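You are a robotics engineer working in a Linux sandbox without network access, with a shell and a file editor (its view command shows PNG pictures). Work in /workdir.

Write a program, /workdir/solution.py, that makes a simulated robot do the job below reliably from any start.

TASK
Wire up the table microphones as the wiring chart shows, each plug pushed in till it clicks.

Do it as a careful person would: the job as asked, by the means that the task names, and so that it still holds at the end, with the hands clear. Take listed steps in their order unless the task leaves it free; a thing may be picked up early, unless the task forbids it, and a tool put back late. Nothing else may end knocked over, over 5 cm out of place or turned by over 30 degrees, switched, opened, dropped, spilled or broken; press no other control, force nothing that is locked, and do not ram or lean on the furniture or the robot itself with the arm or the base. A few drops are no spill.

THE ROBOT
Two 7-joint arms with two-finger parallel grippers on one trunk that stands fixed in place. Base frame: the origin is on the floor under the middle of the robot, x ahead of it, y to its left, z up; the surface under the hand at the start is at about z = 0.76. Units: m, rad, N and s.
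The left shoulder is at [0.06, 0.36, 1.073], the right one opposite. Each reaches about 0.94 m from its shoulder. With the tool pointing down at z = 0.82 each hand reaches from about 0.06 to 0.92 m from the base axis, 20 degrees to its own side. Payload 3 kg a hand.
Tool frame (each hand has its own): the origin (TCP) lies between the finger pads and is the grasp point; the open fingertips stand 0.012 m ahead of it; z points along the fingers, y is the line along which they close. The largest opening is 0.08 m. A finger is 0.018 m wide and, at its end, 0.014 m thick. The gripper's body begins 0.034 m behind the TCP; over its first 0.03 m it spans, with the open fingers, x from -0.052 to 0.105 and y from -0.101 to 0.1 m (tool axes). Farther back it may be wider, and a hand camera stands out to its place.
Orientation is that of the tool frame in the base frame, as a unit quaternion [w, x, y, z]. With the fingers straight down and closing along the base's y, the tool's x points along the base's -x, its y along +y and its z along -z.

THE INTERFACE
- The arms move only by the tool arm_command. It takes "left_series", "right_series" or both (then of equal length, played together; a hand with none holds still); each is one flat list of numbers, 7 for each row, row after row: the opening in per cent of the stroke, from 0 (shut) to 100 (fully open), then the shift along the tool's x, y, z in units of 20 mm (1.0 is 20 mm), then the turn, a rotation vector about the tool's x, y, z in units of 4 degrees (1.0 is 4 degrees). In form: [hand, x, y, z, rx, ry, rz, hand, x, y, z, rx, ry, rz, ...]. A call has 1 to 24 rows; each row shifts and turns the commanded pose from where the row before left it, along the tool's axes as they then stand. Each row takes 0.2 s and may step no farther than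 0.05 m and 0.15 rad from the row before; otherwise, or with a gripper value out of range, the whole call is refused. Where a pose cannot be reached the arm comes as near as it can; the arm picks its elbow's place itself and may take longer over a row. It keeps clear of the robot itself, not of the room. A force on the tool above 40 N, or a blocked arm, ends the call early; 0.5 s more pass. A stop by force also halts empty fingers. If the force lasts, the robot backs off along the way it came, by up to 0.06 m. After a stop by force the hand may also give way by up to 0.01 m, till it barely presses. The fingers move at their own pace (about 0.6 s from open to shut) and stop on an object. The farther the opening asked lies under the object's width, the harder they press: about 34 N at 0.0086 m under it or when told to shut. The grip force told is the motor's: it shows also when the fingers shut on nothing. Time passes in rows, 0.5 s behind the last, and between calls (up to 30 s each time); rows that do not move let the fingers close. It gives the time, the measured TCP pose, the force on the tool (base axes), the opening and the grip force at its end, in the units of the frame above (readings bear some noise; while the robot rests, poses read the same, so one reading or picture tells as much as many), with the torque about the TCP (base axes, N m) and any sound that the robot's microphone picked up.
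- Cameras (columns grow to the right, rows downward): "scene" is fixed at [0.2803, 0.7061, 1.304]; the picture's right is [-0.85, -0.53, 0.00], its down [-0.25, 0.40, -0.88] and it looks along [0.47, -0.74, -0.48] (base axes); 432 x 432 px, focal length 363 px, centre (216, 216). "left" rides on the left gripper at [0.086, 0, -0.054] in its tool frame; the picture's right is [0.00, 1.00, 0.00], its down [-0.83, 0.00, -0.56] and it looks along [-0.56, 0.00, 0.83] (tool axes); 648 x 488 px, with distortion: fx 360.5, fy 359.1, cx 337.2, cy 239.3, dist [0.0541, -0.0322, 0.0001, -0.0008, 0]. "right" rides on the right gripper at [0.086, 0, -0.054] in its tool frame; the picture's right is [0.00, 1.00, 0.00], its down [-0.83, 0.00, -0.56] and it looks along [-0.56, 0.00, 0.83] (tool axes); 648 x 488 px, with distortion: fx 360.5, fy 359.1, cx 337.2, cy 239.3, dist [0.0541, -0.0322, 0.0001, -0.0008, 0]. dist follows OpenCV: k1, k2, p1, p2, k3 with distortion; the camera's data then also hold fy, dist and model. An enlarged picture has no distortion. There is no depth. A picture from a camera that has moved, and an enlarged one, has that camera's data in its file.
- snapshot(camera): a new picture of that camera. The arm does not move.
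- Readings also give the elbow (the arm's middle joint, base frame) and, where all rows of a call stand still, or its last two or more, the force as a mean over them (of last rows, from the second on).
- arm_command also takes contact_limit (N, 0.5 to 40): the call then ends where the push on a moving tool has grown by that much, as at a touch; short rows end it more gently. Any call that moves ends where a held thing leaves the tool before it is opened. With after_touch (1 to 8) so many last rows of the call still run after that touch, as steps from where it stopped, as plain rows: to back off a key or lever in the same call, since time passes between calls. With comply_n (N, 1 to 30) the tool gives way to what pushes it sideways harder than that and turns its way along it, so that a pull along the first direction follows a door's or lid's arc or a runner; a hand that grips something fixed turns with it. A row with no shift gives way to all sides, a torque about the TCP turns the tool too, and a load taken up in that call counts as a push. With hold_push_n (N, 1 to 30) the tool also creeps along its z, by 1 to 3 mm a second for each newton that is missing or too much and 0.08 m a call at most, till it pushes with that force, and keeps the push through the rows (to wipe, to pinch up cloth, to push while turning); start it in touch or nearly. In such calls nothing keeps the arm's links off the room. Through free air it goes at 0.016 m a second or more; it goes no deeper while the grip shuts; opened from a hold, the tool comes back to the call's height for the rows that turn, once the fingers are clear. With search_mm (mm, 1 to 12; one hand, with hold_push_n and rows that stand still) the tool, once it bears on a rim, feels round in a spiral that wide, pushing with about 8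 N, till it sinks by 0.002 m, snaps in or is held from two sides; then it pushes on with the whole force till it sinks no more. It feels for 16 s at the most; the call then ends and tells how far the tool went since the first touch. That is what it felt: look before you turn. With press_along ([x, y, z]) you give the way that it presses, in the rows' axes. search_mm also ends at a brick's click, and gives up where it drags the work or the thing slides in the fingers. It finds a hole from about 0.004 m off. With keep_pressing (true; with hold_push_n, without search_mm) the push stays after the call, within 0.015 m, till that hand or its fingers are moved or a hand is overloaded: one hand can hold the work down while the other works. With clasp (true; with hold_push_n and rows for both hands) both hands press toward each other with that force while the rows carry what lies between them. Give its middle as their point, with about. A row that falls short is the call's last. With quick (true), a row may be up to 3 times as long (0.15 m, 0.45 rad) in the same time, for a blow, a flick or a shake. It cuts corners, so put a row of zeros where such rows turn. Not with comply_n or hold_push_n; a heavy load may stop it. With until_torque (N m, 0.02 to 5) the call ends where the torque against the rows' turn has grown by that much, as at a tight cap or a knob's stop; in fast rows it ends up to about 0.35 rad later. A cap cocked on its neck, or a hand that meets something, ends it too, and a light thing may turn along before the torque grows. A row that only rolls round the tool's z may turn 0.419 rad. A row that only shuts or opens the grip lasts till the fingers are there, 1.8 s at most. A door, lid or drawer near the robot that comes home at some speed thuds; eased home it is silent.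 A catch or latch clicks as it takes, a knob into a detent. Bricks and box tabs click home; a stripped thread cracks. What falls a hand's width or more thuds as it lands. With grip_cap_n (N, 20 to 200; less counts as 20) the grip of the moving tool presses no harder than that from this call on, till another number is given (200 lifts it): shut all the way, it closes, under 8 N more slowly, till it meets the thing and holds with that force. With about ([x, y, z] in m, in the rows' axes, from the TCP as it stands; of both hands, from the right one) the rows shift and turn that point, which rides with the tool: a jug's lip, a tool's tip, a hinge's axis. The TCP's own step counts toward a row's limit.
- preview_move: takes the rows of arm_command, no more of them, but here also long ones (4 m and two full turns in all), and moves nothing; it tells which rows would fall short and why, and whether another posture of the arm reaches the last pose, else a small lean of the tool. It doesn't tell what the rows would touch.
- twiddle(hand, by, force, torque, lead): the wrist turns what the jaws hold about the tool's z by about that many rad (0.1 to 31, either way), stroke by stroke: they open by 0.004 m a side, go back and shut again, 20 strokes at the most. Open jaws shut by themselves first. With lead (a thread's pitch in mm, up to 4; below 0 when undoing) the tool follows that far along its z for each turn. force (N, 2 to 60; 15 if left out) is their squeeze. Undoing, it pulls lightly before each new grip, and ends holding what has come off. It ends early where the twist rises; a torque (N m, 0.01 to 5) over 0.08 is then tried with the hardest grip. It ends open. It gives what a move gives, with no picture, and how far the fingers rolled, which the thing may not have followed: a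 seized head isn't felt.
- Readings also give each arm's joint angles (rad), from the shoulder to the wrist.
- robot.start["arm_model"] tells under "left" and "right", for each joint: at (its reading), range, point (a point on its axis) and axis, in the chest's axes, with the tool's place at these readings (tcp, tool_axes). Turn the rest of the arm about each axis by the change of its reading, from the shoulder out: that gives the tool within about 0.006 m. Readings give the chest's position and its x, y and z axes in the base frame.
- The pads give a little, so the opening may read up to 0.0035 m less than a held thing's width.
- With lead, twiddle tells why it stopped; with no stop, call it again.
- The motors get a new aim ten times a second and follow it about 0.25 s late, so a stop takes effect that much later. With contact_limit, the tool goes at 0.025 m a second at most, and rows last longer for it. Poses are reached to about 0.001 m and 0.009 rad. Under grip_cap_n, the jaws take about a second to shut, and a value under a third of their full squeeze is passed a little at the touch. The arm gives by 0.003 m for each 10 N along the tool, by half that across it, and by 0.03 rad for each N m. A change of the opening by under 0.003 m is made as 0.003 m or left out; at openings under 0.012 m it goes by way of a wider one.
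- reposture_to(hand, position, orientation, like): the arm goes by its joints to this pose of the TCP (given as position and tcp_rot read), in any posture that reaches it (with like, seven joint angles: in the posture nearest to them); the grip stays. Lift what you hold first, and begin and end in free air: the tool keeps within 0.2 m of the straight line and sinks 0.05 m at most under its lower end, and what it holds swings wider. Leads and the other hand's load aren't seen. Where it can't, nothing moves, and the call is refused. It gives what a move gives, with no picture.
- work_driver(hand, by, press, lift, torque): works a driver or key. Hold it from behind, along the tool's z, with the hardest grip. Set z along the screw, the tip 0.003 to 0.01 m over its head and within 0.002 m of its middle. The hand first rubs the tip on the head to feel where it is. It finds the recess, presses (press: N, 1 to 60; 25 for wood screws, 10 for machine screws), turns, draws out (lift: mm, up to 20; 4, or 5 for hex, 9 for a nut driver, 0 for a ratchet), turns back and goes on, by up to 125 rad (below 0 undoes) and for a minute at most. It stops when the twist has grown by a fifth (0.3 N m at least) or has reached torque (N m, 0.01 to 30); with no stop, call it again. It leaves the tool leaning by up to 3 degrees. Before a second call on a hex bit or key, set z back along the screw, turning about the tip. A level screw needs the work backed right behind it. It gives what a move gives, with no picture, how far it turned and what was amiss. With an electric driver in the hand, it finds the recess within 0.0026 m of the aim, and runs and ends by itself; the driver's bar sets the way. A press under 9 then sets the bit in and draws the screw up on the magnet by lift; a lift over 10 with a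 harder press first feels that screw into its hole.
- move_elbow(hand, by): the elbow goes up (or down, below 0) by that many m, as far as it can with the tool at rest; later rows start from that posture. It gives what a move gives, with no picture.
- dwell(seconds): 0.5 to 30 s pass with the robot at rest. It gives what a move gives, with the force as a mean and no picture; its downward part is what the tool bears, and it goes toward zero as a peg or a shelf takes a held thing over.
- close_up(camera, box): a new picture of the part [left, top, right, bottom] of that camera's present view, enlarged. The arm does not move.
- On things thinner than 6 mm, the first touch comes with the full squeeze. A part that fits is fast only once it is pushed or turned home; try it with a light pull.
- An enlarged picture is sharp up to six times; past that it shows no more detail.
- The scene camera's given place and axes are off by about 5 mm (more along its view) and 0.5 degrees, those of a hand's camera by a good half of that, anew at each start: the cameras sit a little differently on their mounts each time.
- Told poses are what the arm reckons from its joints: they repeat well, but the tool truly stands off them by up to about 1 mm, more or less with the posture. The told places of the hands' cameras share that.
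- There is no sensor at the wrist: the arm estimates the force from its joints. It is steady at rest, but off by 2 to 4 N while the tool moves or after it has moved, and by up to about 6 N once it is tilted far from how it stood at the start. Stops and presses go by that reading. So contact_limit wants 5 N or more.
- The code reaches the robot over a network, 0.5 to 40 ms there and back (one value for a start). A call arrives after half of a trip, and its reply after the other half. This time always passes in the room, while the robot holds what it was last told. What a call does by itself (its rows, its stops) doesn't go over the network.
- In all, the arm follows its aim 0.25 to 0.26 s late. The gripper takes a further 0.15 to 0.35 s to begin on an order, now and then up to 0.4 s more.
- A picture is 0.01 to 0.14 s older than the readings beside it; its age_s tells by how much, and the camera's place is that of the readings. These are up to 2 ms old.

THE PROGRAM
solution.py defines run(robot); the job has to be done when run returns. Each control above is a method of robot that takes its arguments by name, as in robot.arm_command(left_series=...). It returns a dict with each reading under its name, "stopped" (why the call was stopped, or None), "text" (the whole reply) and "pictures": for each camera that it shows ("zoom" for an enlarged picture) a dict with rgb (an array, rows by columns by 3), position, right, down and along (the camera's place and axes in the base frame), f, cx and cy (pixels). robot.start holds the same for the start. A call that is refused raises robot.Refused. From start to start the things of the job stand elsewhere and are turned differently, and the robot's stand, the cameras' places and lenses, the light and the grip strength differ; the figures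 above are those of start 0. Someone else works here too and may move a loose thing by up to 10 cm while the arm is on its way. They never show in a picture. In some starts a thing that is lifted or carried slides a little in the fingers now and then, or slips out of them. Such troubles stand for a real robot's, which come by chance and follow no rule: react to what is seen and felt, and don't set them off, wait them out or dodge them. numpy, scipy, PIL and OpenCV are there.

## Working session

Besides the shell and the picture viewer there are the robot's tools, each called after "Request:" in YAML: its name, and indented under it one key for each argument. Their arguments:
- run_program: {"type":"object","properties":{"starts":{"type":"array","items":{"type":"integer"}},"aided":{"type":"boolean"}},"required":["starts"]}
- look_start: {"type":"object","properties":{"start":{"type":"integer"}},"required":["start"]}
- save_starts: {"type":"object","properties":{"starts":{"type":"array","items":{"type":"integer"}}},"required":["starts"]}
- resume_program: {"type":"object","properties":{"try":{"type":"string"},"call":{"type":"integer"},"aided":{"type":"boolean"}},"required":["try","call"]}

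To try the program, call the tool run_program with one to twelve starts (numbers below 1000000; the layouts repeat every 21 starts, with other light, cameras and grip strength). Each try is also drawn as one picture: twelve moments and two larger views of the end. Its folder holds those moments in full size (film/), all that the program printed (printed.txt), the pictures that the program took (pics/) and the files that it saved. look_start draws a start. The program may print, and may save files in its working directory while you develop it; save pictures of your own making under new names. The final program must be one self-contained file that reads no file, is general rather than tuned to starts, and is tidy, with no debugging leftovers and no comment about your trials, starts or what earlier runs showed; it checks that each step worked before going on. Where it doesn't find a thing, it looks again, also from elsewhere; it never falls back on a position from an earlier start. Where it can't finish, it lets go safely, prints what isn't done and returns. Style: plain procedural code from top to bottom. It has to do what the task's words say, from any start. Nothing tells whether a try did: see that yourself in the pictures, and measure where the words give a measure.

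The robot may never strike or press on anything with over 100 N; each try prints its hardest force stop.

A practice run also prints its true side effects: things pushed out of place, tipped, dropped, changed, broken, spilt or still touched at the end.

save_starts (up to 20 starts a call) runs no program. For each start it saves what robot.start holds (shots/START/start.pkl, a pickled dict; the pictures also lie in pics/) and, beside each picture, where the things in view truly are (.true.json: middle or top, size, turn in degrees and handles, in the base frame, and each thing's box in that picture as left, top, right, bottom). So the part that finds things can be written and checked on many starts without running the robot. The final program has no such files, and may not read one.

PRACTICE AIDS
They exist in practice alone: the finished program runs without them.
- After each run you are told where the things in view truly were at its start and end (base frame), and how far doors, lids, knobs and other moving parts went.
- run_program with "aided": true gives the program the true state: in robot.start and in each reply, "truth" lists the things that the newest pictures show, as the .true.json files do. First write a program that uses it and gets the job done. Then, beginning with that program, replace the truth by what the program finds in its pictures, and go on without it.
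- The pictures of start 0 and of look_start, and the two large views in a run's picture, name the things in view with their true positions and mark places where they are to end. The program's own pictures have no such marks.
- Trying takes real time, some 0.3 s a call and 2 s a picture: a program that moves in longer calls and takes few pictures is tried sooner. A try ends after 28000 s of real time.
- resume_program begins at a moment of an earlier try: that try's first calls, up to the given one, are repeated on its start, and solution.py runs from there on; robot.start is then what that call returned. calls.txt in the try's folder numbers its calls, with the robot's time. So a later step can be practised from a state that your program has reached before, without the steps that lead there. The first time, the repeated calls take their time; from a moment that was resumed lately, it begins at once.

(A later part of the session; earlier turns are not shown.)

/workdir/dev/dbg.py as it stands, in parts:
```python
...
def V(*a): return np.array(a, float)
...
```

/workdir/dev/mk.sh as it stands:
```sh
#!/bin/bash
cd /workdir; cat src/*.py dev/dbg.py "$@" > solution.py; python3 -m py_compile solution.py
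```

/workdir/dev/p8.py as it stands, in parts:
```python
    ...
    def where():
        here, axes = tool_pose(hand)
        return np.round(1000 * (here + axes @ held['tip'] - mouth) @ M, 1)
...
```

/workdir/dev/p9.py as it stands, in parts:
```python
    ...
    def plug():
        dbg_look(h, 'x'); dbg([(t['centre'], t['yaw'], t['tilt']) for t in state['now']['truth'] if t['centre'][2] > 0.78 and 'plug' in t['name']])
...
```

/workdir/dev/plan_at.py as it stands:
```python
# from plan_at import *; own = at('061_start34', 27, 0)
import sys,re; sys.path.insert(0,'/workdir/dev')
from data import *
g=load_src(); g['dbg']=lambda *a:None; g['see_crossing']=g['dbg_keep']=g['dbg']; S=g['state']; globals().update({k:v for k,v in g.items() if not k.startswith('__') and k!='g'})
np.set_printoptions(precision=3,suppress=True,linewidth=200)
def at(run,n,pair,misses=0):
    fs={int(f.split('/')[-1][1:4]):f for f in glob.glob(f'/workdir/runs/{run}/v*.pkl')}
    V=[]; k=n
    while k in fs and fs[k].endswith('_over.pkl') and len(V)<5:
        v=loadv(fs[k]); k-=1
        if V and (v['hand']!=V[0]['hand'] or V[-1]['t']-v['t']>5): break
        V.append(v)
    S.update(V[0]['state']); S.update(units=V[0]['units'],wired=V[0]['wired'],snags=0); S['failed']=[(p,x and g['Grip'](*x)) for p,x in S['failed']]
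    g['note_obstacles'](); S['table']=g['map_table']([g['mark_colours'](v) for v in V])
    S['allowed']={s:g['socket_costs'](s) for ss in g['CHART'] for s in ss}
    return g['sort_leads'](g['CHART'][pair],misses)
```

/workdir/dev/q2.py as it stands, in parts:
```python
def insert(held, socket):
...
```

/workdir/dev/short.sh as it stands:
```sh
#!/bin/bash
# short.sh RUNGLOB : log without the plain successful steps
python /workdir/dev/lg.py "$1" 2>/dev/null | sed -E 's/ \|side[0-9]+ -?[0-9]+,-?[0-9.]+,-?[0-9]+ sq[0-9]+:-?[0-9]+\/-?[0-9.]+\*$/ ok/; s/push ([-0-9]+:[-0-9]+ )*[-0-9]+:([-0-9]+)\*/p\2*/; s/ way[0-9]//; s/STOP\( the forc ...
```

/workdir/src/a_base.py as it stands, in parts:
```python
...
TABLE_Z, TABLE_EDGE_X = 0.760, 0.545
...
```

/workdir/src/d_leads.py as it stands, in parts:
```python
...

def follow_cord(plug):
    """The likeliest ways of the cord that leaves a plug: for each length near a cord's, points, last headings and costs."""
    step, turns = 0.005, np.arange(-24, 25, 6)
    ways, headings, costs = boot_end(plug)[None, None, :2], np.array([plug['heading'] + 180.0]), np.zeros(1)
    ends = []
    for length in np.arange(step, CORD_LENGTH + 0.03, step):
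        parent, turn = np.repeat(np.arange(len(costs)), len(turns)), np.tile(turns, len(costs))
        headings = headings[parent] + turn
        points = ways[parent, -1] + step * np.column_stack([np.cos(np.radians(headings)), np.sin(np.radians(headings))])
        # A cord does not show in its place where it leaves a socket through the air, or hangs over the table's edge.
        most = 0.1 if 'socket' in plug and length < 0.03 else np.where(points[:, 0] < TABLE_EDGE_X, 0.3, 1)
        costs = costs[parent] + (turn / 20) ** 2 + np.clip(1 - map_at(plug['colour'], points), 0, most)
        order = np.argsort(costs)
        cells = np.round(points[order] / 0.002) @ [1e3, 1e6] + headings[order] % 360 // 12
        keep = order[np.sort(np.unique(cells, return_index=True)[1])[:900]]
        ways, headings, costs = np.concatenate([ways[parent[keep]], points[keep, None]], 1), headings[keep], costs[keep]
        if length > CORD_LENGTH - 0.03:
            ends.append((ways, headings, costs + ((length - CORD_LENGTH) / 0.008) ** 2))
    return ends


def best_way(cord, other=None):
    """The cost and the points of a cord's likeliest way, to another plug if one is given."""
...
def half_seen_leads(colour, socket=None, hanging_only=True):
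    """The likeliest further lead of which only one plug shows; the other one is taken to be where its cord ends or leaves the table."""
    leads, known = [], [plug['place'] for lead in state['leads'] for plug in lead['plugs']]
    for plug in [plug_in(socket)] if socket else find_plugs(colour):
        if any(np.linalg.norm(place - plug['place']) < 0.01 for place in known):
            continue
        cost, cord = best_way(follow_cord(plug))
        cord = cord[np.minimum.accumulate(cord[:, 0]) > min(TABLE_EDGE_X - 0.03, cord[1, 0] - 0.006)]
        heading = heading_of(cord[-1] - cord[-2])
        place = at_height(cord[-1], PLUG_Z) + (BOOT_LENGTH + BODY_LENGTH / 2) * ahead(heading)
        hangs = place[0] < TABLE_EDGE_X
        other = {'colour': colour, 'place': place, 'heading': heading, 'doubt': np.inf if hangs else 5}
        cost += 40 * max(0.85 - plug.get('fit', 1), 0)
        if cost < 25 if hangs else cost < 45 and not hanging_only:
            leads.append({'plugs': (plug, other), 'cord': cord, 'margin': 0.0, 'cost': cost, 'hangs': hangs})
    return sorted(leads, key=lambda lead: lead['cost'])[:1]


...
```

Request:
resume_program:
  try: "063_start36"
  call: 380

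```text
start 36: the program ran to its end; ended at 1006 s after 278 calls; force stops 4, the hardest at 61 N; side effects: none; picture: runs/065_start36/film.png
truly, at the start (base frame, m): red audio lead middle [0.682, 0.146, 0.764]; red audio plug middle [0.67, 0.311, 0.767], turned 5.0 degrees; red audio plug middle [0.693, -0.018, 0.766], turned -176.0 degrees; white usb lead middle [0.719, 0.071, 0.764]; white usb plug middle [0.665, 0.222, 0.767], turned 26.0 degrees; white usb plug middle [0.762, -0.085, 0.766], turned -164.0 degrees; blue network lead middle [0.684, 0.266, 0.764]; blue network plug middle [0.689, 0.431, 0.766], turned -2.0 degrees; blue network plug middle [0.673, 0.102, 0.768], turned 173.0 degrees; blue network lead middle [0.581, -0.267, 0.764]; blue network plug middle [0.565, -0.105, 0.766], turned 8.0 degrees; blue network plug middle [0.547, -0.419, 0.766], turned 146.0 degrees; blue network lead middle [0.606, -0.346, 0.764]; blue network plug middle [0.665, -0.198, 0.766], turned -32.0 degrees; blue network plug middle [0.598, -0.508, 0.766], turned -176.0 degrees; blue network lead middle [0.689, -0.256, 0.763]
truly, at the end (base frame, m): red audio lead middle [0.601, 0.461, 0.763]; red audio plug middle [0.603, 0.626, 0.767], turned 0.0 degrees; red audio plug middle [0.602, 0.296, 0.766], turned -179.0 degrees; white usb lead middle [0.626, 0.385, 0.763]; white usb plug middle [0.627, 0.548, 0.766], turned 0.0 degrees; white usb plug middle [0.627, 0.223, 0.766], turned -178.0 degrees; blue network lead middle [0.711, 0.078, 0.774]; blue network plug middle [0.782, 0.065, 0.784], turned -88.0 degrees; blue network plug middle [0.785, 0.155, 0.784], turned -84.0 degrees; blue network lead middle [0.721, -0.357,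 0.773]; blue network plug middle [0.817, -0.408, 0.785], turned -87.0 degrees; blue network plug middle [0.798, -0.312, 0.784], turned -94.0 degrees; blue network lead middle [0.71, -0.198, 0.778]; blue network plug middle [0.8, -0.249, 0.784], turned -90.0 degrees; blue network plug middle [0.796, -0.157, 0.784], turned -94.0 degrees; blue network lead middle [0.703, -0.046, 0.773]
```

Request:
resume_program:
  try: "057_start143"
  call: 601

```text
start 143: the program ran to its end; ended at 925 s after 53 calls; force stops 3, the hardest at 40 N; side effects: none; picture: runs/066_start143/film.png
truly, at the start (base frame, m): red audio lead middle [0.581, 0.177, 0.764]; red audio plug middle [0.571, 0.339, 0.767], turned 10.0 degrees; red audio plug middle [0.578, 0.013, 0.766], turned -177.0 degrees; white usb lead middle [0.601, 0.295, 0.764]; white usb plug middle [0.61, 0.455, 0.766], turned -7.0 degrees; white usb plug middle [0.643, 0.146, 0.767], turned -147.0 degrees; blue network lead middle [0.718, 0.165, 0.763]; blue network plug middle [0.686, 0.327, 0.766], turned 11.0 degrees; blue network plug middle [0.749, 0.004, 0.766], turned -169.0 degrees; blue network lead middle [0.586, -0.268, 0.763]; blue network plug middle [0.577, -0.103, 0.766], turned 3.0 degrees; blue network plug middle [0.594, -0.432, 0.766], turned -177.0 degrees; blue network lead middle [0.66, -0.185, 0.763]; blue network plug middle [0.651, -0.021, 0.766], turned 3.0 degrees; blue network plug middle [0.668, -0.349, 0.766], turned -177.0 degrees; blue network lead middle [0.721, -0.307, 0.763]
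truly, at the end (base frame, m): red audio lead middle [0.651, 0.518, 0.77]; red audio plug middle [0.603, 0.654, 0.766], turned 39.0 degrees; red audio plug middle [0.616, 0.366, 0.766], turned 149.0 degrees; white usb lead middle [0.666, 0.264, 0.801]; white usb plug middle [0.744, 0.283, 0.784], turned -83.0 degrees; white usb plug middle [0.753, 0.236, 0.841], turned -80.0 degrees; blue network lead middle [0.687, 0.142, 0.773]; blue network plug middle [0.763, 0.199, 0.784], turned -80.0 degrees; blue network plug middle [0.787, 0.122, 0.784], turned -88.0 degrees; blue network lead middle [0.693, -0.301, 0.773]; blue network plug middle [0.785, -0.259, 0.784], turned -94.0 degrees; blue network plug middle [0.774, -0.36, 0.784], turned -87.0 degrees; blue network lead middle [0.694, 0.025, 0.773]; blue network plug middle [0.786, 0.059, 0.784], turned -93.0 degrees; blue network plug middle [0.777, -0.032, 0.784], turned -92.0 degrees; blue network lead middle [0.692, -0.141, 0.773]
```

```bash
cd /workdir; cat v/scans.txt | cut -c1-220; dev/short.sh '06[56]_*' 220
```

```text
585
063_start164 91 3 [[3, 33, 0]] 0 0 [(17, '')] []
063_start164 116 4 [[6, 30, 0], [3, 33, 0]] 1 1 [(6, '')] []
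063_start164 131 5 [[5, 31, 0]] 0 0 [] []
063_start35 62 2 [[2, 5, 0], [2, 5, 1]] 1 1 [(23, 'H')] [array([ 0.5 , -0.75,  0.77])]
063_start36 72 2 [[3, 33, 0]] 0 1 [(3, ''), (12, 'H')] [array([ 0.5 , -0.33,  0.77])]
063_start36 81 2 [[4, 50, 0]] 0 1 [(22, 'H'), (23, 'H')] [array([ 0.5 , -0.26,  0.77]), array([0.5 , 0.37, 0.77])]
063_start36 90 2 [[6, 26, 0]] 0 1 [(6, ''), (12, 'H')] [array([ 0.5 , -0.35,  0.77])]
063_start36 100 3 [] 0 0 [(10, 'H')] [array([ 0.5 , -0.35,  0.77])]
063_start36 109 3 [] 0 0 [(22, 'H')] [array([ 0.5 , -0.26,  0.77])]
063_start36 118 3 [[51, 11, 0]] 0 0 [(10, 'H')] [array([ 0.49, -0.36,  0.77])]
063_start36 125 3 [] 0 0 [(22, 'H')] [array([ 0.5 , -0.71,  0.77])]
063_start36 134 3 [] 0 0 [(21, 'H')] [array([ 0.5 , -0.26,  0.77])]
063_start36 143 3 [[23, 0, 0]] 0 0 [(22, 'H')] [array([ 0.5 , -0.64,  0.77])]
063_start36 180 3 [] 0 0 [(22, 'H')] [array([ 0.5 , -0.71,  0.77])]
063_start36 189 3 [] 0 0 [(21, 'H')] [array([ 0.5 , -0.26,  0.77])]
063_start36 198 3 [[69, 3, 0]] 0 0 [(22, 'H')] [array([ 0.5 , -0.64,  0.77])]
063_start36 203 3 [] 0 0 [(22, 'H')] [array([ 0.5 , -0.71,  0.77])]
063_start36 212 3 [] 0 0 [(22, 'H')] [array([ 0.5 , -0.26,  0.77])]
063_start36 221 3 [[71, 1, 0]] 0 0 [(20, 'H')] [array([ 0.5 , -0.64,  0.77])]
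063_start36 228 3 [] 0 0 [(22, 'H')] [array([ 0.5 , -0.71,  0.77])]
063_start36 237 3 [] 0 0 [(21, 'H')] [array([ 0.5 , -0.26,  0.77])]
063_start36 246 3 [[22, 0, 0]] 0 0 [(22, 'H')] [array([ 0.49, -0.64,  0.77])]
063_start36 255 3 [] 0 0 [(22, 'H')] [array([ 0.5 , -0.71,  0.77])]
063_start36 264 3 [] 0 0 [(21, 'H')] [array([ 0.5 , -0.26,  0.77])]
063_start36 273 3 [[24, 0, 0]] 0 0 [(21, 'H')] [array([ 0.49, -0.64,  0.77])]
063_start37 87 3 [[6, 30, 0]] 0 0 [(12, '')] []
063_start37 95 4 [[3, 33, 0], [3, 33, 0]] 1 1 [(6, '')] []
063_start39 22 0 [[3, 33, 0], [2, 34, 0], [3, 24, 0]] 2 2 [(3, ''), (18, '')] []
063_start71 37 1 [[3, 33, 0], [2, 5, 0], [2, 5, 0]] 2 2 [(3, ''), (2, ''), (22, 'H')] [array([ 0.5 , -0.85,  0.77])]
063_start71 62 2 [[2, 34, 0], [3, 33, 0]] 1 1 [(36, ''), (3, '')] []
063_start71 80 3 [[2, 34, 0]] 0 0 [(35, '')] []
062_start31 36 1 [[5, 4, 0], [2, 34, 0]] 1 2 [(5, ''), (2, ''), (22, 'H')] [array([ 0.5 , -0.76,  0.77])]
062_start31 44 1 [[4, 6, 0], [2, 52, 0]] 1 2 [(20, 'H'), (24, 'H'), (25, 'H')] [array([0.54, 0.08, 0.77]), array([0.51, 0.4 , 0.77]), array([ 0.5 , -0.16,  0.77])]
062_start33 74 2 [[2, 34, 0], [3, 33, 0]] 1 1 [(3, ''), (23, 'H')] [array([ 0.5 , -0.65,  0.77])]
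062_start33 115 4 [[7, 29, 0], [3, 33, 0]] 1 1 [(7, '')] []
062_start53 51 1 [[6, 30, 0], [3, 33, 0], [2, 34, 0]] 2 2 [(3, ''), (22, 'H')] [array([ 0.5 , -0.65,  0.77])]
062_start91 94 3 [[5, 31, 0]] 0 0 [] []
057_start105 121 4 [[1, 53, 0]] 0 1 [(23, 'H')] [array([ 0.5 , -0.7 ,  0.77])]
057_start114 171 3 [[7, 0, 0]] 0 0 [] []
057_start114 215 3 [[7, 0, 0]] 0 0 [] []
057_start114 277 3 [[69, 3, 0]] 0 0 [] []
057_start114 298 3 [[8, 0, 0]] 0 0 [] []
057_start114 319 3 [[71, 1, 0]] 0 0 [] []
057_start114 342 3 [[8, 0, 0]] 0 0 [] []
057_start114 363 3 [[62, 5, 0]] 0 0 [] []
057_start114 385 3 [[8, 0, 0]] 0 0 [] []
057_start123 7 0 [[2, 34, 0], [2, 34, 0], [35, 1, 0]] 2 2 [(2, ''), (2, ''), (2, '')] []
057_start123 11 0 [[2, 34, 0], [3, 33, 0], [36, 0, 0]] 2 2 [(2, ''), (3, ''), (2, '')] []
057_start123 15 0 [[2, 34, 0], [3, 33, 0], [35, 1, 0]] 2 2 [(2, ''), (3, ''), (2, '')] []
057_start123 23 0 [[2, 34, 0], [3, 33, 0], [36, 0, 0]] 2 2 [(2, ''), (3, ''), (2, '')] []
057_start123 26 0 [[2, 34, 0], [2, 34, 0], [34, 2, 0]] 2 2 [(2, ''), (2, ''), (2, '')] []
057_start143 67 2 [[2, 34, 0], [2, 34, 0]] 1 1 [(32, ''), (2, '')] []
057_start143 72 2 [[3, 33, 0], [3, 33, 0]] 1 1 [(34, ''), (3, '')] []
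057_start143 120 4 [] 1 1 [(18, 'H'), (2, '')] [array([0.5 , 0.24, 0.77])]
057_start143 128 4 [] 1 1 [] []
057_start143 163 5 [[22, 0, 0]] 0 0 [] []
057_start143 183 5 [[6, 0, 0]] 0 0 [] []
057_start143 204 5 [[31, 23, 0]] 0 0 [] []
057_start143 221 5 [[29, 25, 0]] 0 0 [] []
057_start143 265 5 [[71, 1, 0]] 0 0 [] []
057_start143 279 5 [[49, 5, 0]] 0 0 [] []
057_start143 289 4 [] 0 0 [(11, 'H')] [array([0.49, 0.25, 0.77])]
057_start143 297 4 [[43, 6, 0]] 0 0 [] []
057_start143 301 4 [] 0 0 [(11, 'H')] [array([0.5 , 0.23, 0.77])]
057_start143 309 4 [[34, 20, 0]] 0 0 [] []
057_start143 313 4 [] 0 0 [(9, 'H')] [array([0.5 , 0.27, 0.77])]
057_start143 321 4 [] 0 0 [(19, 'H')] [array([0.53, 0.13, 0.77])]
057_start143 329 4 [] 0 0 [(8, 'H')] [array([0.5 , 0.28, 0.77])]
057_start143 349 5 [[14, 0, 0]] 0 0 [] []
057_start143 370 5 [[59, 13, 0]] 0 0 [] []
057_start143 392 5 [[62, 10, 0]] 0 0 [] []
057_start143 422 5 [[53, 19, 0]] 0 0 [] []
057_start143 444 5 [[50, 22, 0]] 0 0 [] []
057_start143 464 5 [[34, 20, 0]] 0 0 [] []
057_start143 481 4 [] 0 0 [(12, 'H')] [array([0.5 , 0.23, 0.77])]
057_start143 489 4 [[42, 5, 0]] 0 0 [(17, 'H')] [array([0.53, 0.13, 0.77])]
057_start143 493 4 [] 0 0 [(15, 'H')] [array([0.5 , 0.31, 0.77])]
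057_start143 509 4 [] 0 0 [(10, 'H')] [array([0.5 , 0.3 , 0.77])]
057_start143 529 5 [[27, 0, 0]] 0 0 [] []
057_start143 549 5 [[37, 21, 0]] 0 0 [] []
057_start143 579 5 [[28, 26, 0]] 0 0 [] []
057_start143 617 5 [[7, 0, 0]] 0 0 [] []
== 065_start36
[637|5|c10] hoist blue c3 .66,-.41,-23 R20 > .60,-.69,-90 |hov 0.32 |laid [0.0, 0.17, 0.409] swing 10.0
[687|11|c40] S2 OUT R20 c1 @.59,-.37,114 |hov 0.37 |ROLL OVER
[722|18|c64] S2 OUT R20 c1 @.60,-.36,113 |hov 0.37 |ROLL OVER
[820|34|c135] S3 IN R20 c0 @.62,-.39,-106 |sock 3,-1,-3 t6.4 ok
[879|43|c179] S3 OUT R20 c1 @.71,-.47,66 t6.9 |side47 -0,-0.3,-0 STOP40 ok
[955|53|c242] S4 IN R20 c0 @.67,-.55,-84 t6.5 |side57 -0,0.2,-2* |END ['control LINE', 'seat 1 IN', 'seat 1 OUT', 'seat 2 IN', 'seat 2 OUT', 'seat 3 IN', 'seat 3 OUT', 'seat 4 
== 066_start143
[853|4|c8] CLEAR rake c0 L .65,.24 > .65,.45 |CROSS 0.645 0.46 [['white', [0.748, 0.282], [0, 1]], ['red', [0.618, 0.369], [0, 1]]]
[887|10|c25] call box USB L20 c0 @.57,.46,-178 t1.1 p16* |END ['control LINE', 'seat 1 IN', 'seat 2 IN', 'seat 1 OUT', 'seat 2 OUT', 'seat 3 IN', 'seat 3 OUT', 'seat 4 
```

```bash
cd /workdir; grep -v "^\S*      " runs/065_start36/log.txt | cut -c1-190 | head -40; python3 - <<'EOF'
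import sys; sys.path.insert(0,'/workdir/dev')
from plan_at import *
for r,n,p in (('063_start35',62,2),('063_start71',37,1),('062_start31',36,1),('062_start33',74,2),('063_start36',125,3),('057_start105',121,4),('063_start39',22,0),('063_start71',62,2),('063_start164',91,3)):
    own=at(r,n,p)
    print(r,n,'unseen',S['table']['unseen'][100:250].mean().round(2),[(round(l['cost']),l.get('hangs'),l['plugs'][0]['place'][:2],round(l['plugs'][0].get('fit',1),2),len(l['cord'])) for l in S['leads']])
EOF
```

```text
[637|5|c10] SCAN ['seat 2 OUT', 'seat 3 IN'] [] 1 1 [[3, 33, 0], [12, 0, 'HANGS']]
[637|5|c10]  STEP hoist blue c3 0.66,-0.41,-23 R20 > 0.60,-0.69,-90 of [[2.8, 'lead']]
[645|6|c12]   hover right blue fit 0.321 [4.9, -4.5] -8.6
[652|6|c18]   gripped 0.0122 [-0.435, -0.0, 14.6] [[0.663, -0.413, 0.78], -31.3, 19.5, 0.214] [-1.4, -0.8, -0.2]
[669|6|c24]   laid [0.0, 0.17, 0.409] swing 10.0
[674|6|c28]   UNWIND right [0.36, 0.6, -0.866, 2.1, 0.103, 0.487, 1.1] [[0.599, -0.682, 0.901], -89.8, 24.5, -0.034]
[687|11|c40] SCAN ['seat 2 OUT', 'seat 3 IN'] [] 1 1 [[3, 33, 0], [3, 33, 0]]
[687|11|c40]  STEP S2 OUT R20 c1 @0.59,-0.37,114 of [[1.4, 'g_up'], [20.4, 'g_up']]
[692|12|c42]   socket seat 2 OUT right moved [1.8, 0.639] turned -0.75
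[698|13|c45]   hover right blue fit 0.372 [-2.4, 1.4] -2.4
[702|13|c48]   gripped 0.0122 [0.0038, -0.0, 14.0] [[0.591, -0.377, 0.78], 112.0, 19.8, -0.382] [0.3, 0.4, -0.4]
[704|13|c49]   ROLL OVER
[709|13|c52]   UNWIND right [-0.951, 0.379, 0.887, 2.2, -0.19, 0.764, -1.9] [[0.592, -0.377, 0.9], 112.0, 10.2, -0.168]
[722|18|c64] SCAN ['seat 2 OUT', 'seat 3 IN'] [] 1 1 [[3, 33, 0], [3, 33, 0]]
[722|18|c64]  STEP S2 OUT R20 c1 @0.60,-0.36,113 of [[1.3, 'g_up'], [20.3, 'g_up']]
[728|19|c66]   socket seat 2 OUT right moved [-0.121, 0.03] turned -0.5
[734|20|c69]   hover right blue fit 0.37 [-1.5, 1.1] -4.0
[737|20|c72]   gripped 0.012 [-0.243, -0.0, 14.2] [[0.599, -0.369, 0.78], 108.9, 20.1, 0.053] [-0.3, 0.9, 0.0]
[738|20|c73]   ROLL OVER
[756|25|c86] SCAN ['seat 2 OUT', 'seat 3 IN'] [] 1 1 [[4, 32, 0], [4, 32, 0]]
[756|25|c86]  STEP S2 OUT R20 c1 @0.58,-0.36,120 of [[1.3, 'g_up'], [20.4, 'g_up']]
[762|26|c88]   socket seat 2 OUT right moved [0.445, 0.123] turned 0.5
[768|27|c91]   hover right blue fit 0.598 [1.1, -1.7] -2.5
[774|27|c97]   gripped 0.0149 [-0.494, 0.0, 13.8] [[0.582, -0.368, 0.779], 117.6, 19.7, -0.065] [0.7, 1.9, -1.0]
[775|27|c98]   carry way 0 0.024
[785|28|c104]    stopped right stopped in row 16 (right hand): the force on the tool changed by as much as was asked; the commanded pose now lies on the row's line, as far along as  [[0.783,
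[785|28|c104]    touch 8.0 0 0 [-0.9, 1.3, -1.8] False
[792|29|c109]   side right fit 0.477 -0.266 0.134 -0.597
[792|29|c109]    squeeze inner 0.323
[820|34|c135] SCAN ['seat 2 OUT', 'seat 3 IN'] ['seat 2 OUT'] 1 1 [[5, 31, 0], [3, 33, 0]]
[820|34|c135]  STEP S3 IN R20 c0 @0.62,-0.39,-106 of [[0.2, 'g_up']]
[827|35|c137]   socket seat 3 IN right moved [2.9, -0.693] turned -3.2
[832|36|c139]   hover right blue fit 0.505 [0.654, -0.656] -1.5
[838|36|c145]   gripped 0.0149 [-0.699, 0.0, 15.3] [[0.623, -0.381, 0.781], -107.0, 20.1, -0.132] [-1.3, -1.5, -2.2]
[839|36|c146]   carry way 0 0.03
[848|37|c151]    stopped right stopped in row 14 (right hand): the force on the tool changed by as much as was asked; the commanded pose now lies on the row's line, as far along as  [[0.783,
[848|37|c151]    touch 6.4 0 0 [-2.8, 0.3, -1.9] False
[855|38|c156]   side right fit 0.495 -0.087 -0.247 -1.6
[855|38|c156]    squeeze inner -0.856
[879|43|c179] SCAN ['seat 3 OUT', 'seat 4 IN'] [] 0 0 [[3, 33, 0]]
063_start35 62 unseen 0.69 [(23, np.True_, array([ 0.539, -0.711]), np.float64(0.71), 3)]
063_start71 37 unseen 0.62 [(3, None, array([ 0.683, -0.651]), np.float64(0.97), 59), (2, None, array([ 0.758, -0.658]), np.float64(0.94), 59), (22, np.True_, array([ 0.538, -0.809]), np.float64(0.73), 3)]
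062_start31 36 unseen 0.32 [(5, None, array([ 0.621, -0.405]), np.float64(0.97), 58), (2, None, array([ 0.705, -0.539]), np.float64(0.96), 58), (22, np.True_, array([ 0.538, -0.714]), np.float64(0.73), 3)]
062_start33 74 unseen 0.69 [(3, None, array([ 0.649, -0.641]), np.float64(0.98), 59), (23, np.True_, array([ 0.538, -0.612]), np.float64(0.7), 3)]
063_start36 125 unseen 0.35 [(22, np.True_, array([ 0.538, -0.667]), np.float64(0.72), 3)]
057_start105 121 unseen 0.3 [(23, np.True_, array([ 0.54 , -0.658]), np.float64(0.71), 3)]
063_start39 22 unseen 0.58 [(3, None, array([0.787, 0.016]), 1, 57), (18, None, array([0.652, 0.178]), np.float64(0.95), 55)]
063_start71 62 unseen 0.3 [(36, None, array([ 0.524, -0.241]), np.float64(0.69), 58), (3, None, array([ 0.601, -0.547]), np.float64(0.97), 59)]
063_start164 91 unseen 0.69 [(17, None, array([ 0.781, -0.259]), 1, 57)]
```

```bash
cd /workdir; python3 - <<'EOF'
def sub(f, a, b):
    s=open(f).read(); assert s.count(a)==1, (f, a, s.count(a)); open(f,'w').write(s.replace(a,b))
d='src/d_leads.py'
sub(d, 'def follow_cord(plug):', 'def follow_cord(plug, over_edge=1.0):')
sub(d, "np.where(points[:, 0] < TABLE_EDGE_X, 0.3, 1)", "np.where(points[:, 0] < TABLE_EDGE_X, over_edge, 1)")
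sub(d, """        if any(np.linalg.norm(place - plug['place']) < 0.01 for place in known):
            continue
        cost, cord = best_way(follow_cord(plug))
        cord = cord[np.minimum.accumulate(cord[:, 0]) > min(TABLE_EDGE_X - 0.03, cord[1, 0] - 0.006)]
""", """        if plug['place'][0] < TABLE_EDGE_X + 0.02 or any(np.linalg.norm(place - plug['place']) < 0.01 for place in known):
            continue
        cost, cord = best_way(follow_cord(plug, 0.3))
        cord = cord[np.minimum.accumulate(cord[:, 0]) > TABLE_EDGE_X - 0.03]
""")
sub('dev/plan_at.py', "V[-1]['t']-v['t']>5", "V[-1]['t']-v['t']>5 and abs(v['origin'][1]-V[-1]['origin'][1])<0.1")
sub('dev/maps2.py', "V[-1]['t']-v['t']>5", "V[-1]['t']-v['t']>5 and abs(v['origin'][1]-V[-1]['origin'][1])<0.1")
EOF
time python3 - <<'EOF'
import sys; sys.path.insert(0,'/workdir/dev')
from plan_at import *
for r,n,p in (('063_start35',62,2),('063_start71',37,1),('062_start31',36,1),('062_start31',44,1),('062_start33',74,2),('063_start36',125,3),('057_start105',121,4),('063_start39',22,0),('063_start71',62,2),('063_start164',91,3),('063_start36',72,2),('057_start143',120,4)):
    own=at(r,n,p)
    print(r,n,'unseen',S['table']['unseen'][100:250].mean().round(2),[(round(l['cost']),l.get('hangs'),l['plugs'][0]['place'][:2],len(l['cord'])) for l in S['leads']])
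EOF
dev/mk.sh
```

```text
063_start35 62 unseen 0.31 [(2, None, array([ 0.701, -0.541]), 58), (2, None, array([ 0.651, -0.548]), 58)]
063_start71 37 unseen 0.3 [(3, None, array([ 0.598, -0.522]), 58), (2, None, array([ 0.758, -0.658]), 58), (2, None, array([ 0.683, -0.651]), 58)]
062_start31 36 unseen 0.32 [(5, None, array([ 0.621, -0.405]), 58), (2, None, array([ 0.705, -0.539]), 58)]
062_start31 44 unseen 0.47 []
062_start33 74 unseen 0.37 [(2, None, array([ 0.701, -0.155]), 58), (3, None, array([ 0.649, -0.641]), 58)]
063_start36 125 unseen 0.35 []
057_start105 121 unseen 0.3 []
063_start39 22 unseen 0.47 [(3, None, array([0.787, 0.016]), 57), (2, None, array([0.599, 0.232]), 58), (3, None, array([0.65 , 0.508]), 58)]
063_start71 62 unseen 0.3 [(2, None, array([ 0.683, -0.651]), 58), (3, None, array([ 0.601, -0.547]), 59)]
063_start164 91 unseen 0.38 [(3, None, array([ 0.781, -0.259]), 57)]
063_start36 72 unseen 0.35 [(3, None, array([ 0.706, -0.474]), 59), (12, np.True_, array([ 0.663, -0.411]), 29)]
057_start143 120 unseen 0.41 [(18, np.True_, array([0.748, 0.282]), 43), (2, None, array([0.618, 0.37 ]), 58)]
real	0m36.333s
user	0m51.166s
sys	0m0.465s
```

Request:
run_program:
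  starts: [57,120,72,107,113,56,58,54]

```text
start 57: the program ran to its end; ended at 3982 s after 2691 calls; force stops 14, the hardest at 66 N; side effects: mic lead4 a on the floor; mic lead4 b on the floor; mic lead5 a on the floor; mic lead5 b on the floor; picture: runs/067_start57/film.png
truly, at the start (base frame, m): red audio lead middle [0.682, 0.146, 0.764]; red audio plug middle [0.67, 0.311, 0.767], turned 5.0 degrees; red audio plug middle [0.693, -0.018, 0.766], turned -176.0 degrees; white usb lead middle [0.719, 0.071, 0.764]; white usb plug middle [0.665, 0.222, 0.767], turned 26.0 degrees; white usb plug middle [0.762, -0.085, 0.766], turned -164.0 degrees; blue network lead middle [0.684, 0.266, 0.764]; blue network plug middle [0.689, 0.431, 0.766], turned -2.0 degrees; blue network plug middle [0.673, 0.102, 0.768], turned 173.0 degrees; blue network lead middle [0.581, -0.267, 0.764]; blue network plug middle [0.565, -0.105, 0.766], turned 8.0 degrees; blue network plug middle [0.547, -0.419, 0.766], turned 146.0 degrees; blue network lead middle [0.606, -0.346, 0.764]; blue network plug middle [0.665, -0.198, 0.766], turned -32.0 degrees; blue network plug middle [0.598, -0.508, 0.766], turned -176.0 degrees; blue network lead middle [0.689, -0.256, 0.763]
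truly, at the end (base frame, m): red audio lead middle [0.683, 0.294, 0.802]; red audio plug middle [0.773, 0.282, 0.84], turned -85.0 degrees; red audio plug middle [0.768, 0.334, 0.784], turned -84.0 degrees; white usb lead middle [0.692, 0.203, 0.801]; white usb plug middle [0.779, 0.194, 0.84], turned -85.0 degrees; white usb plug middle [0.775, 0.239, 0.784], turned -83.0 degrees; blue network lead middle [0.678, 0.086, 0.773]; blue network plug middle [0.785, 0.155, 0.784], turned -86.0 degrees; blue network plug middle [0.722, 0.001, 0.784], turned -66.0 degrees; blue network lead middle [0.404, -0.572, 0.003]; blue network plug middle [0.364, -0.71, 0.006], turned -168.0 degrees; blue network plug middle [0.533, -0.536, 0.006], turned -104.0 degrees; blue network lead middle [0.446, -0.338, 0.009]; blue network plug middle [0.577, -0.423, 0.008], turned -29.0 degrees; blue network lead middle [0.654, -0.106, 0.778]; blue network plug middle [0.75, -0.057, 0.784], turned -64.0 degrees
Not plugged in till it clicked: seat 2 OUT, seat 3 IN, seat 3 OUT, seat 4 IN

start 120: the program ran to its end; ended at 2820 s after 1972 calls; force stops 2, the hardest at 59 N; side effects: mic lead4 a on the floor; mic lead4 b on the floor; mic lead5 a on the floor; mic lead5 b on the floor; picture: runs/067_start120/film.png
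truly, at the start (base frame, m): red audio lead middle [0.682, 0.146, 0.764]; red audio plug middle [0.67, 0.311, 0.767], turned 5.0 degrees; red audio plug middle [0.693, -0.018, 0.766], turned -176.0 degrees; white usb lead middle [0.719, 0.071, 0.764]; white usb plug middle [0.665, 0.222, 0.767], turned 26.0 degrees; white usb plug middle [0.762, -0.085, 0.766], turned -164.0 degrees; blue network lead middle [0.684, 0.266, 0.764]; blue network plug middle [0.689, 0.431, 0.766], turned -2.0 degrees; blue network plug middle [0.673, 0.102, 0.768], turned 173.0 degrees; blue network lead middle [0.581, -0.267, 0.764]; blue network plug middle [0.565, -0.105, 0.766], turned 8.0 degrees; blue network plug middle [0.547, -0.419, 0.766], turned 146.0 degrees; blue network lead middle [0.606, -0.346, 0.764]; blue network plug middle [0.665, -0.198, 0.766], turned -32.0 degrees; blue network plug middle [0.598, -0.508, 0.766], turned -176.0 degrees; blue network lead middle [0.689, -0.256, 0.763]
truly, at the end (base frame, m): red audio lead middle [0.688, 0.288, 0.801]; red audio plug middle [0.772, 0.331, 0.784], turned -83.0 degrees; white usb lead middle [0.698, 0.198, 0.802]; white usb plug middle [0.786, 0.191, 0.84], turned -84.0 degrees; white usb plug middle [0.781, 0.236, 0.784], turned -82.0 degrees; blue network lead middle [0.712, 0.078, 0.774]; blue network plug middle [0.78, 0.065, 0.784], turned -88.0 degrees; blue network plug middle [0.792, 0.152, 0.784], turned -82.0 degrees; blue network lead middle [0.393, -0.679, 0.008]; blue network plug middle [0.478, -0.542, 0.008], turned 145.0 degrees; blue network lead middle [0.452, -0.451, 0.009]; blue network plug middle [0.436, -0.591, 0.009], turned -58.0 degrees; blue network plug middle [0.575, -0.369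, 0.008], turned 42.0 degrees; blue network lead middle [0.7, -0.045, 0.773]; blue network plug middle [0.782, 0.001, 0.784], turned -88.0 degrees; blue network plug middle [0.795, -0.094, 0.784], turned -89.0 degrees
Not plugged in till it clicked: seat 2 OUT, seat 3 IN, seat 3 OUT, seat 4 IN

start 72: the program ran to its end; ended at 1054 s after 644 calls; force stops 0; side effects: none; picture: runs/067_start72/film.png
truly, at the start (base frame, m): red audio lead middle [0.668, -0.048, 0.765]; red audio plug middle [0.625, 0.112, 0.766], turned 13.0 degrees; red audio plug middle [0.697, -0.21, 0.766], turned -178.0 degrees; white usb lead middle [0.7, 0.06, 0.763]; white usb plug middle [0.645, 0.213, 0.766], turned 20.0 degrees; white usb plug middle [0.755, -0.093, 0.766], turned -160.0 degrees; blue network lead middle [0.671, 0.009, 0.764]; blue network plug middle [0.696, 0.171, 0.767], turned -8.0 degrees; blue network plug middle [0.646, -0.154, 0.766], turned 174.0 degrees; blue network lead middle [0.606, -0.403, 0.763]; blue network plug middle [0.6, -0.238, 0.766], turned 2.0 degrees; blue network plug middle [0.612, -0.567, 0.766], turned -178.0 degrees; blue network lead middle [0.746, -0.366, 0.763]; blue network plug middle [0.751, -0.202, 0.766], turned -2.0 degrees; blue network plug middle [0.741, -0.531, 0.766], turned 178.0 degrees; blue network lead middle [0.731, -0.436, 0.765]
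truly, at the end (base frame, m): red audio lead middle [0.723, 0.216, 0.802]; red audio plug middle [0.809, 0.189, 0.84], turned -96.0 degrees; red audio plug middle [0.815, 0.241, 0.784], turned -95.0 degrees; white usb lead middle [0.715, 0.123, 0.804]; white usb plug middle [0.8, 0.101, 0.84], turned -95.0 degrees; white usb plug middle [0.804, 0.146, 0.784], turned -94.0 degrees; blue network lead middle [0.724, -0.009, 0.774]; blue network plug middle [0.797, -0.031, 0.784], turned -91.0 degrees; blue network plug middle [0.798, 0.061, 0.784], turned -94.0 degrees; blue network lead middle [0.709, -0.301, 0.773]; blue network plug middle [0.791, -0.255, 0.784], turned -94.0 degrees; blue network plug middle [0.802, -0.352, 0.784], turned -85.0 degrees; blue network lead middle [0.707, -0.135, 0.773]; blue network plug middle [0.796, -0.095, 0.784], turned -93.0 degrees; blue network plug middle [0.792, -0.192, 0.784], turned -89.0 degrees; blue network lead middle [0.704, -0.452, 0.773]
All leads are plugged in.

start 107: the program ran to its end; ended at 1173 s after 781 calls; force stops 4, the hardest at 53 N; side effects: none; picture: runs/067_start107/film.png
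truly, at the start (base frame, m): red audio lead middle [0.627, -0.005, 0.763]; red audio plug middle [0.613, 0.159, 0.766], turned 5.0 degrees; red audio plug middle [0.64, -0.169, 0.766], turned -175.0 degrees; white usb lead middle [0.654, 0.076, 0.763]; white usb plug middle [0.662, 0.238, 0.766], turned -3.0 degrees; white usb plug middle [0.646, -0.086, 0.766], turned 177.0 degrees; blue network lead middle [0.699, 0.061, 0.763]; blue network plug middle [0.701, 0.225, 0.766], turned -1.0 degrees; blue network plug middle [0.698, -0.104, 0.766], turned 179.0 degrees; blue network lead middle [0.664, -0.371, 0.764]; blue network plug middle [0.722, -0.217, 0.766], turned -20.0 degrees; blue network plug middle [0.606, -0.525, 0.767], turned 160.0 degrees; blue network lead middle [0.628, -0.4, 0.763]; blue network plug middle [0.602, -0.238, 0.766], turned 9.0 degrees; blue network plug middle [0.654, -0.563, 0.766], turned -171.0 degrees; blue network lead middle [0.763, -0.452, 0.763]
truly, at the end (base frame, m): red audio lead middle [0.672, 0.133, 0.801]; red audio plug middle [0.763, 0.124, 0.84], turned -83.0 degrees; red audio plug middle [0.756, 0.175, 0.784], turned -83.0 degrees; white usb lead middle [0.683, 0.044, 0.803]; white usb plug middle [0.77, 0.036, 0.84], turned -86.0 degrees; white usb plug middle [0.765, 0.08, 0.784], turned -82.0 degrees; blue network lead middle [0.696, -0.05, 0.773]; blue network plug middle [0.777, -0.003, 0.784], turned -85.0 degrees; blue network plug middle [0.793, -0.083, 0.784], turned -89.0 degrees; blue network lead middle [0.704, -0.515, 0.773]; blue network plug middle [0.803, -0.565, 0.785], turned -88.0 degrees; blue network plug middle [0.78, -0.465, 0.784], turned -91.0 degrees; blue network lead middle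 [0.701, -0.348, 0.773]; blue network plug middle [0.798, -0.308, 0.784], turned -88.0 degrees; blue network plug middle [0.779, -0.402, 0.784], turned -87.0 degrees; blue network lead middle [0.705, -0.194, 0.773]
The arm stays as it is: it found no way there; nothing moved
All leads are plugged in.

start 113: the program ran to its end; ended at 1195 s after 762 calls; force stops 3, the hardest at 40 N; side effects: none; picture: runs/067_start113/film.png
truly, at the start (base frame, m): red audio lead middle [0.607, -0.046, 0.763]; red audio plug middle [0.627, 0.118, 0.766], turned -7.0 degrees; red audio plug middle [0.587, -0.21, 0.766], turned 173.0 degrees; white usb lead middle [0.646, 0.093, 0.763]; white usb plug middle [0.636, 0.255, 0.766], turned 4.0 degrees; white usb plug middle [0.656, -0.069, 0.766], turned -176.0 degrees; blue network lead middle [0.71, 0.018, 0.763]; blue network plug middle [0.687, 0.18, 0.766], turned 8.0 degrees; blue network plug middle [0.733, -0.145, 0.766], turned -172.0 degrees; blue network lead middle [0.643, -0.366, 0.763]; blue network plug middle [0.687, -0.208, 0.766], turned -15.0 degrees; blue network plug middle [0.599, -0.524, 0.766], turned 164.0 degrees; blue network lead middle [0.709, -0.503, 0.765]; blue network plug middle [0.675, -0.342, 0.766], turned 11.0 degrees; blue network plug middle [0.758, -0.66, 0.766], turned -157.0 degrees; blue network lead middle [0.709, -0.488, 0.763]
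truly, at the end (base frame, m): red audio lead middle [0.657, 0.118, 0.802]; red audio plug middle [0.747, 0.131, 0.84], turned -68.0 degrees; red audio plug middle [0.727, 0.18, 0.784], turned -68.0 degrees; white usb lead middle [0.689, 0.034, 0.804]; white usb plug middle [0.776, 0.048, 0.84], turned -71.0 degrees; white usb plug middle [0.76, 0.091, 0.784], turned -68.0 degrees; blue network lead middle [0.692, -0.044, 0.773]; blue network plug middle [0.793, 0.013, 0.784], turned -69.0 degrees; blue network plug middle [0.767, -0.081, 0.784], turned -91.0 degrees; blue network lead middle [0.685, -0.188, 0.773]; blue network plug middle [0.763, -0.143, 0.784], turned -96.0 degrees; blue network plug middle [0.781, -0.24, 0.784], turned -87.0 degrees; blue network lead middle [0.686, -0.488, 0.773]; blue network plug middle [0.778, -0.537, 0.784], turned -93.0 degrees; blue network plug middle [0.771, -0.455, 0.784], turned -93.0 degrees; blue network lead middle [0.688, -0.34, 0.773]
All leads are plugged in.

start 56: the program ran to its end; ended at 1127 s after 736 calls; force stops 3, the hardest at 45 N; side effects: none; picture: runs/067_start56/film.png
truly, at the start (base frame, m): red audio lead middle [0.634, 0.023, 0.763]; red audio plug middle [0.599, 0.185, 0.766], turned 12.0 degrees; red audio plug middle [0.669, -0.138, 0.766], turned -168.0 degrees; white usb lead middle [0.757, 0.248, 0.763]; white usb plug middle [0.743, 0.41, 0.766], turned 5.0 degrees; white usb plug middle [0.77, 0.086, 0.766], turned -175.0 degrees; blue network lead middle [0.722, 0.008, 0.763]; blue network plug middle [0.713, 0.172, 0.766], turned 3.0 degrees; blue network plug middle [0.73, -0.156, 0.766], turned -177.0 degrees; blue network lead middle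 [0.629, -0.285, 0.763]; blue network plug middle [0.63, -0.12, 0.766], turned 0.0 degrees; blue network plug middle [0.629, -0.449, 0.766], turned 180.0 degrees; blue network lead middle [0.689, -0.388, 0.765]; blue network plug middle [0.736, -0.231, 0.766], turned -17.0 degrees; blue network plug middle [0.649, -0.548, 0.766], turned 167.0 degrees; blue network lead middle [0.685, -0.377, 0.763]
truly, at the end (base frame, m): red audio lead middle [0.709, 0.258, 0.801]; red audio plug middle [0.798, 0.242, 0.84], turned -87.0 degrees; red audio plug middle [0.796, 0.294, 0.784], turned -87.0 degrees; white usb lead middle [0.712, 0.164, 0.801]; white usb plug middle [0.798, 0.199, 0.784], turned -88.0 degrees; white usb plug middle [0.799, 0.152, 0.84], turned -87.0 degrees; blue network lead middle [0.711, 0.06, 0.773]; blue network plug middle [0.803, 0.114, 0.784], turned -88.0 degrees; blue network plug middle [0.795, 0.017, 0.784], turned -89.0 degrees; blue network lead middle [0.727, -0.123, 0.774]; blue network plug middle [0.807, -0.148, 0.784], turned -91.0 degrees; blue network plug middle [0.794, -0.048, 0.784], turned -89.0 degrees; blue network lead middle [0.699, -0.385, 0.773]; blue network plug middle [0.811, -0.363, 0.784], turned -89.0 degrees; blue network plug middle [0.757, -0.442, 0.784], turned -91.0 degrees; blue network lead middle [0.72, -0.251, 0.773]
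All leads are plugged in.

start 58: the program ran to its end; ended at 1042 s after 677 calls; force stops 2, the hardest at 40 N; side effects: none; picture: runs/067_start58/film.png
truly, at the start (base frame, m): red audio lead middle [0.672, 0.164, 0.763]; red audio plug middle [0.666, 0.329, 0.766], turned 3.0 degrees; red audio plug middle [0.676, -0.001, 0.766], turned -179.0 degrees; white usb lead middle [0.705, 0.244, 0.763]; white usb plug middle [0.656, 0.399, 0.766], turned 15.0 degrees; white usb plug middle [0.76, 0.091, 0.766], turned -163.0 degrees; blue network lead middle [0.709, 0.201, 0.765]; blue network plug middle [0.703, 0.364, 0.766], turned 6.0 degrees; blue network plug middle [0.711, 0.037, 0.766], turned -176.0 degrees; blue network lead middle [0.599, -0.262, 0.763]; blue network plug middle [0.601, -0.097, 0.766], turned -1.0 degrees; blue network plug middle [0.597, -0.426, 0.766], turned 179.0 degrees; blue network lead middle [0.748, -0.212, 0.764]; blue network plug middle [0.778, -0.05, 0.766], turned -8.0 degrees; blue network plug middle [0.709, -0.372, 0.767], turned 166.0 degrees; blue network lead middle [0.722, -0.308, 0.763]
truly, at the end (base frame, m): blue network lead middle [0.689, 0.148, 0.773]; blue network plug middle [0.759, 0.212, 0.784], turned -86.0 degrees; blue network plug middle [0.791, 0.115, 0.784], turned -87.0 degrees; blue network lead middle [0.711, -0.304, 0.773]; blue network plug middle [0.792, -0.264, 0.784], turned -89.0 degrees; blue network plug middle [0.809, -0.355, 0.784], turned -97.0 degrees; blue network lead middle [0.712, 0.007, 0.773]; blue network plug middle [0.792, 0.051, 0.784], turned -90.0 degrees; blue network plug middle [0.81, -0.038, 0.784], turned -88.0 degrees; blue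 network lead middle [0.712, -0.143, 0.773]; blue network plug middle [0.809, -0.1, 0.784], turned -93.0 degrees; blue network plug middle [0.788, -0.201, 0.784], turned -84.0 degrees
All leads are plugged in.

start 54: the program ran to its end; ended at 1100 s after 714 calls; force stops 1, the hardest at 70 N; side effects: none; picture: runs/067_start54/film.png
truly, at the start (base frame, m): red audio lead middle [0.622, 0.243, 0.763]; red audio plug middle [0.649, 0.405, 0.766], turned -21.0 degrees; red audio plug middle [0.621, 0.078, 0.766], turned 177.0 degrees; white usb lead middle [0.656, 0.179, 0.763]; white usb plug middle [0.665, 0.342, 0.766], turned -5.0 degrees; white usb plug middle [0.655, 0.017, 0.766], turned -180.0 degrees; blue network lead middle [0.726, 0.277, 0.763]; blue network plug middle [0.698, 0.439, 0.766], turned 10.0 degrees; blue network plug middle [0.754, 0.115, 0.766], turned -170.0 degrees; blue network lead middle [0.599, -0.274, 0.763]; blue network plug middle [0.613, -0.11, 0.766], turned -5.0 degrees; blue network plug middle [0.584, -0.438, 0.766], turned 175.0 degrees; blue network lead middle [0.724, -0.146, 0.763]; blue network plug middle [0.698, 0.015, 0.766], turned 4.0 degrees; blue network plug middle [0.757, -0.306, 0.766], turned -170.0 degrees; blue network lead middle [0.72, -0.22, 0.764]
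truly, at the end (base frame, m): red audio lead middle [0.681, 0.344, 0.802]; red audio plug middle [0.771, 0.34, 0.84], turned -81.0 degrees; red audio plug middle [0.762, 0.391, 0.784], turned -80.0 degrees; white usb lead middle [0.695, 0.252, 0.803]; white usb plug middle [0.783, 0.252, 0.84], turned -82.0 degrees; white usb plug middle [0.775, 0.296, 0.784], turned -78.0 degrees; blue network lead middle [0.703, 0.154, 0.773]; blue network plug middle [0.79, 0.214, 0.784], turned -83.0 degrees; blue network plug middle [0.791, 0.117, 0.784], turned -88.0 degrees; blue network lead middle [0.724, -0.149, 0.773]; blue network plug middle [0.795, -0.1, 0.784], turned -90.0 degrees; blue network plug middle [0.828, -0.196, 0.784], turned -91.0 degrees; blue network lead middle [0.717, 0.033, 0.775]; blue network plug middle [0.792, -0.036, 0.784], turned -89.0 degrees; blue network plug middle [0.791, 0.053, 0.784], turned -90.0 degrees; blue network lead middle [0.73, -0.294, 0.773]
All leads are plugged in.
```

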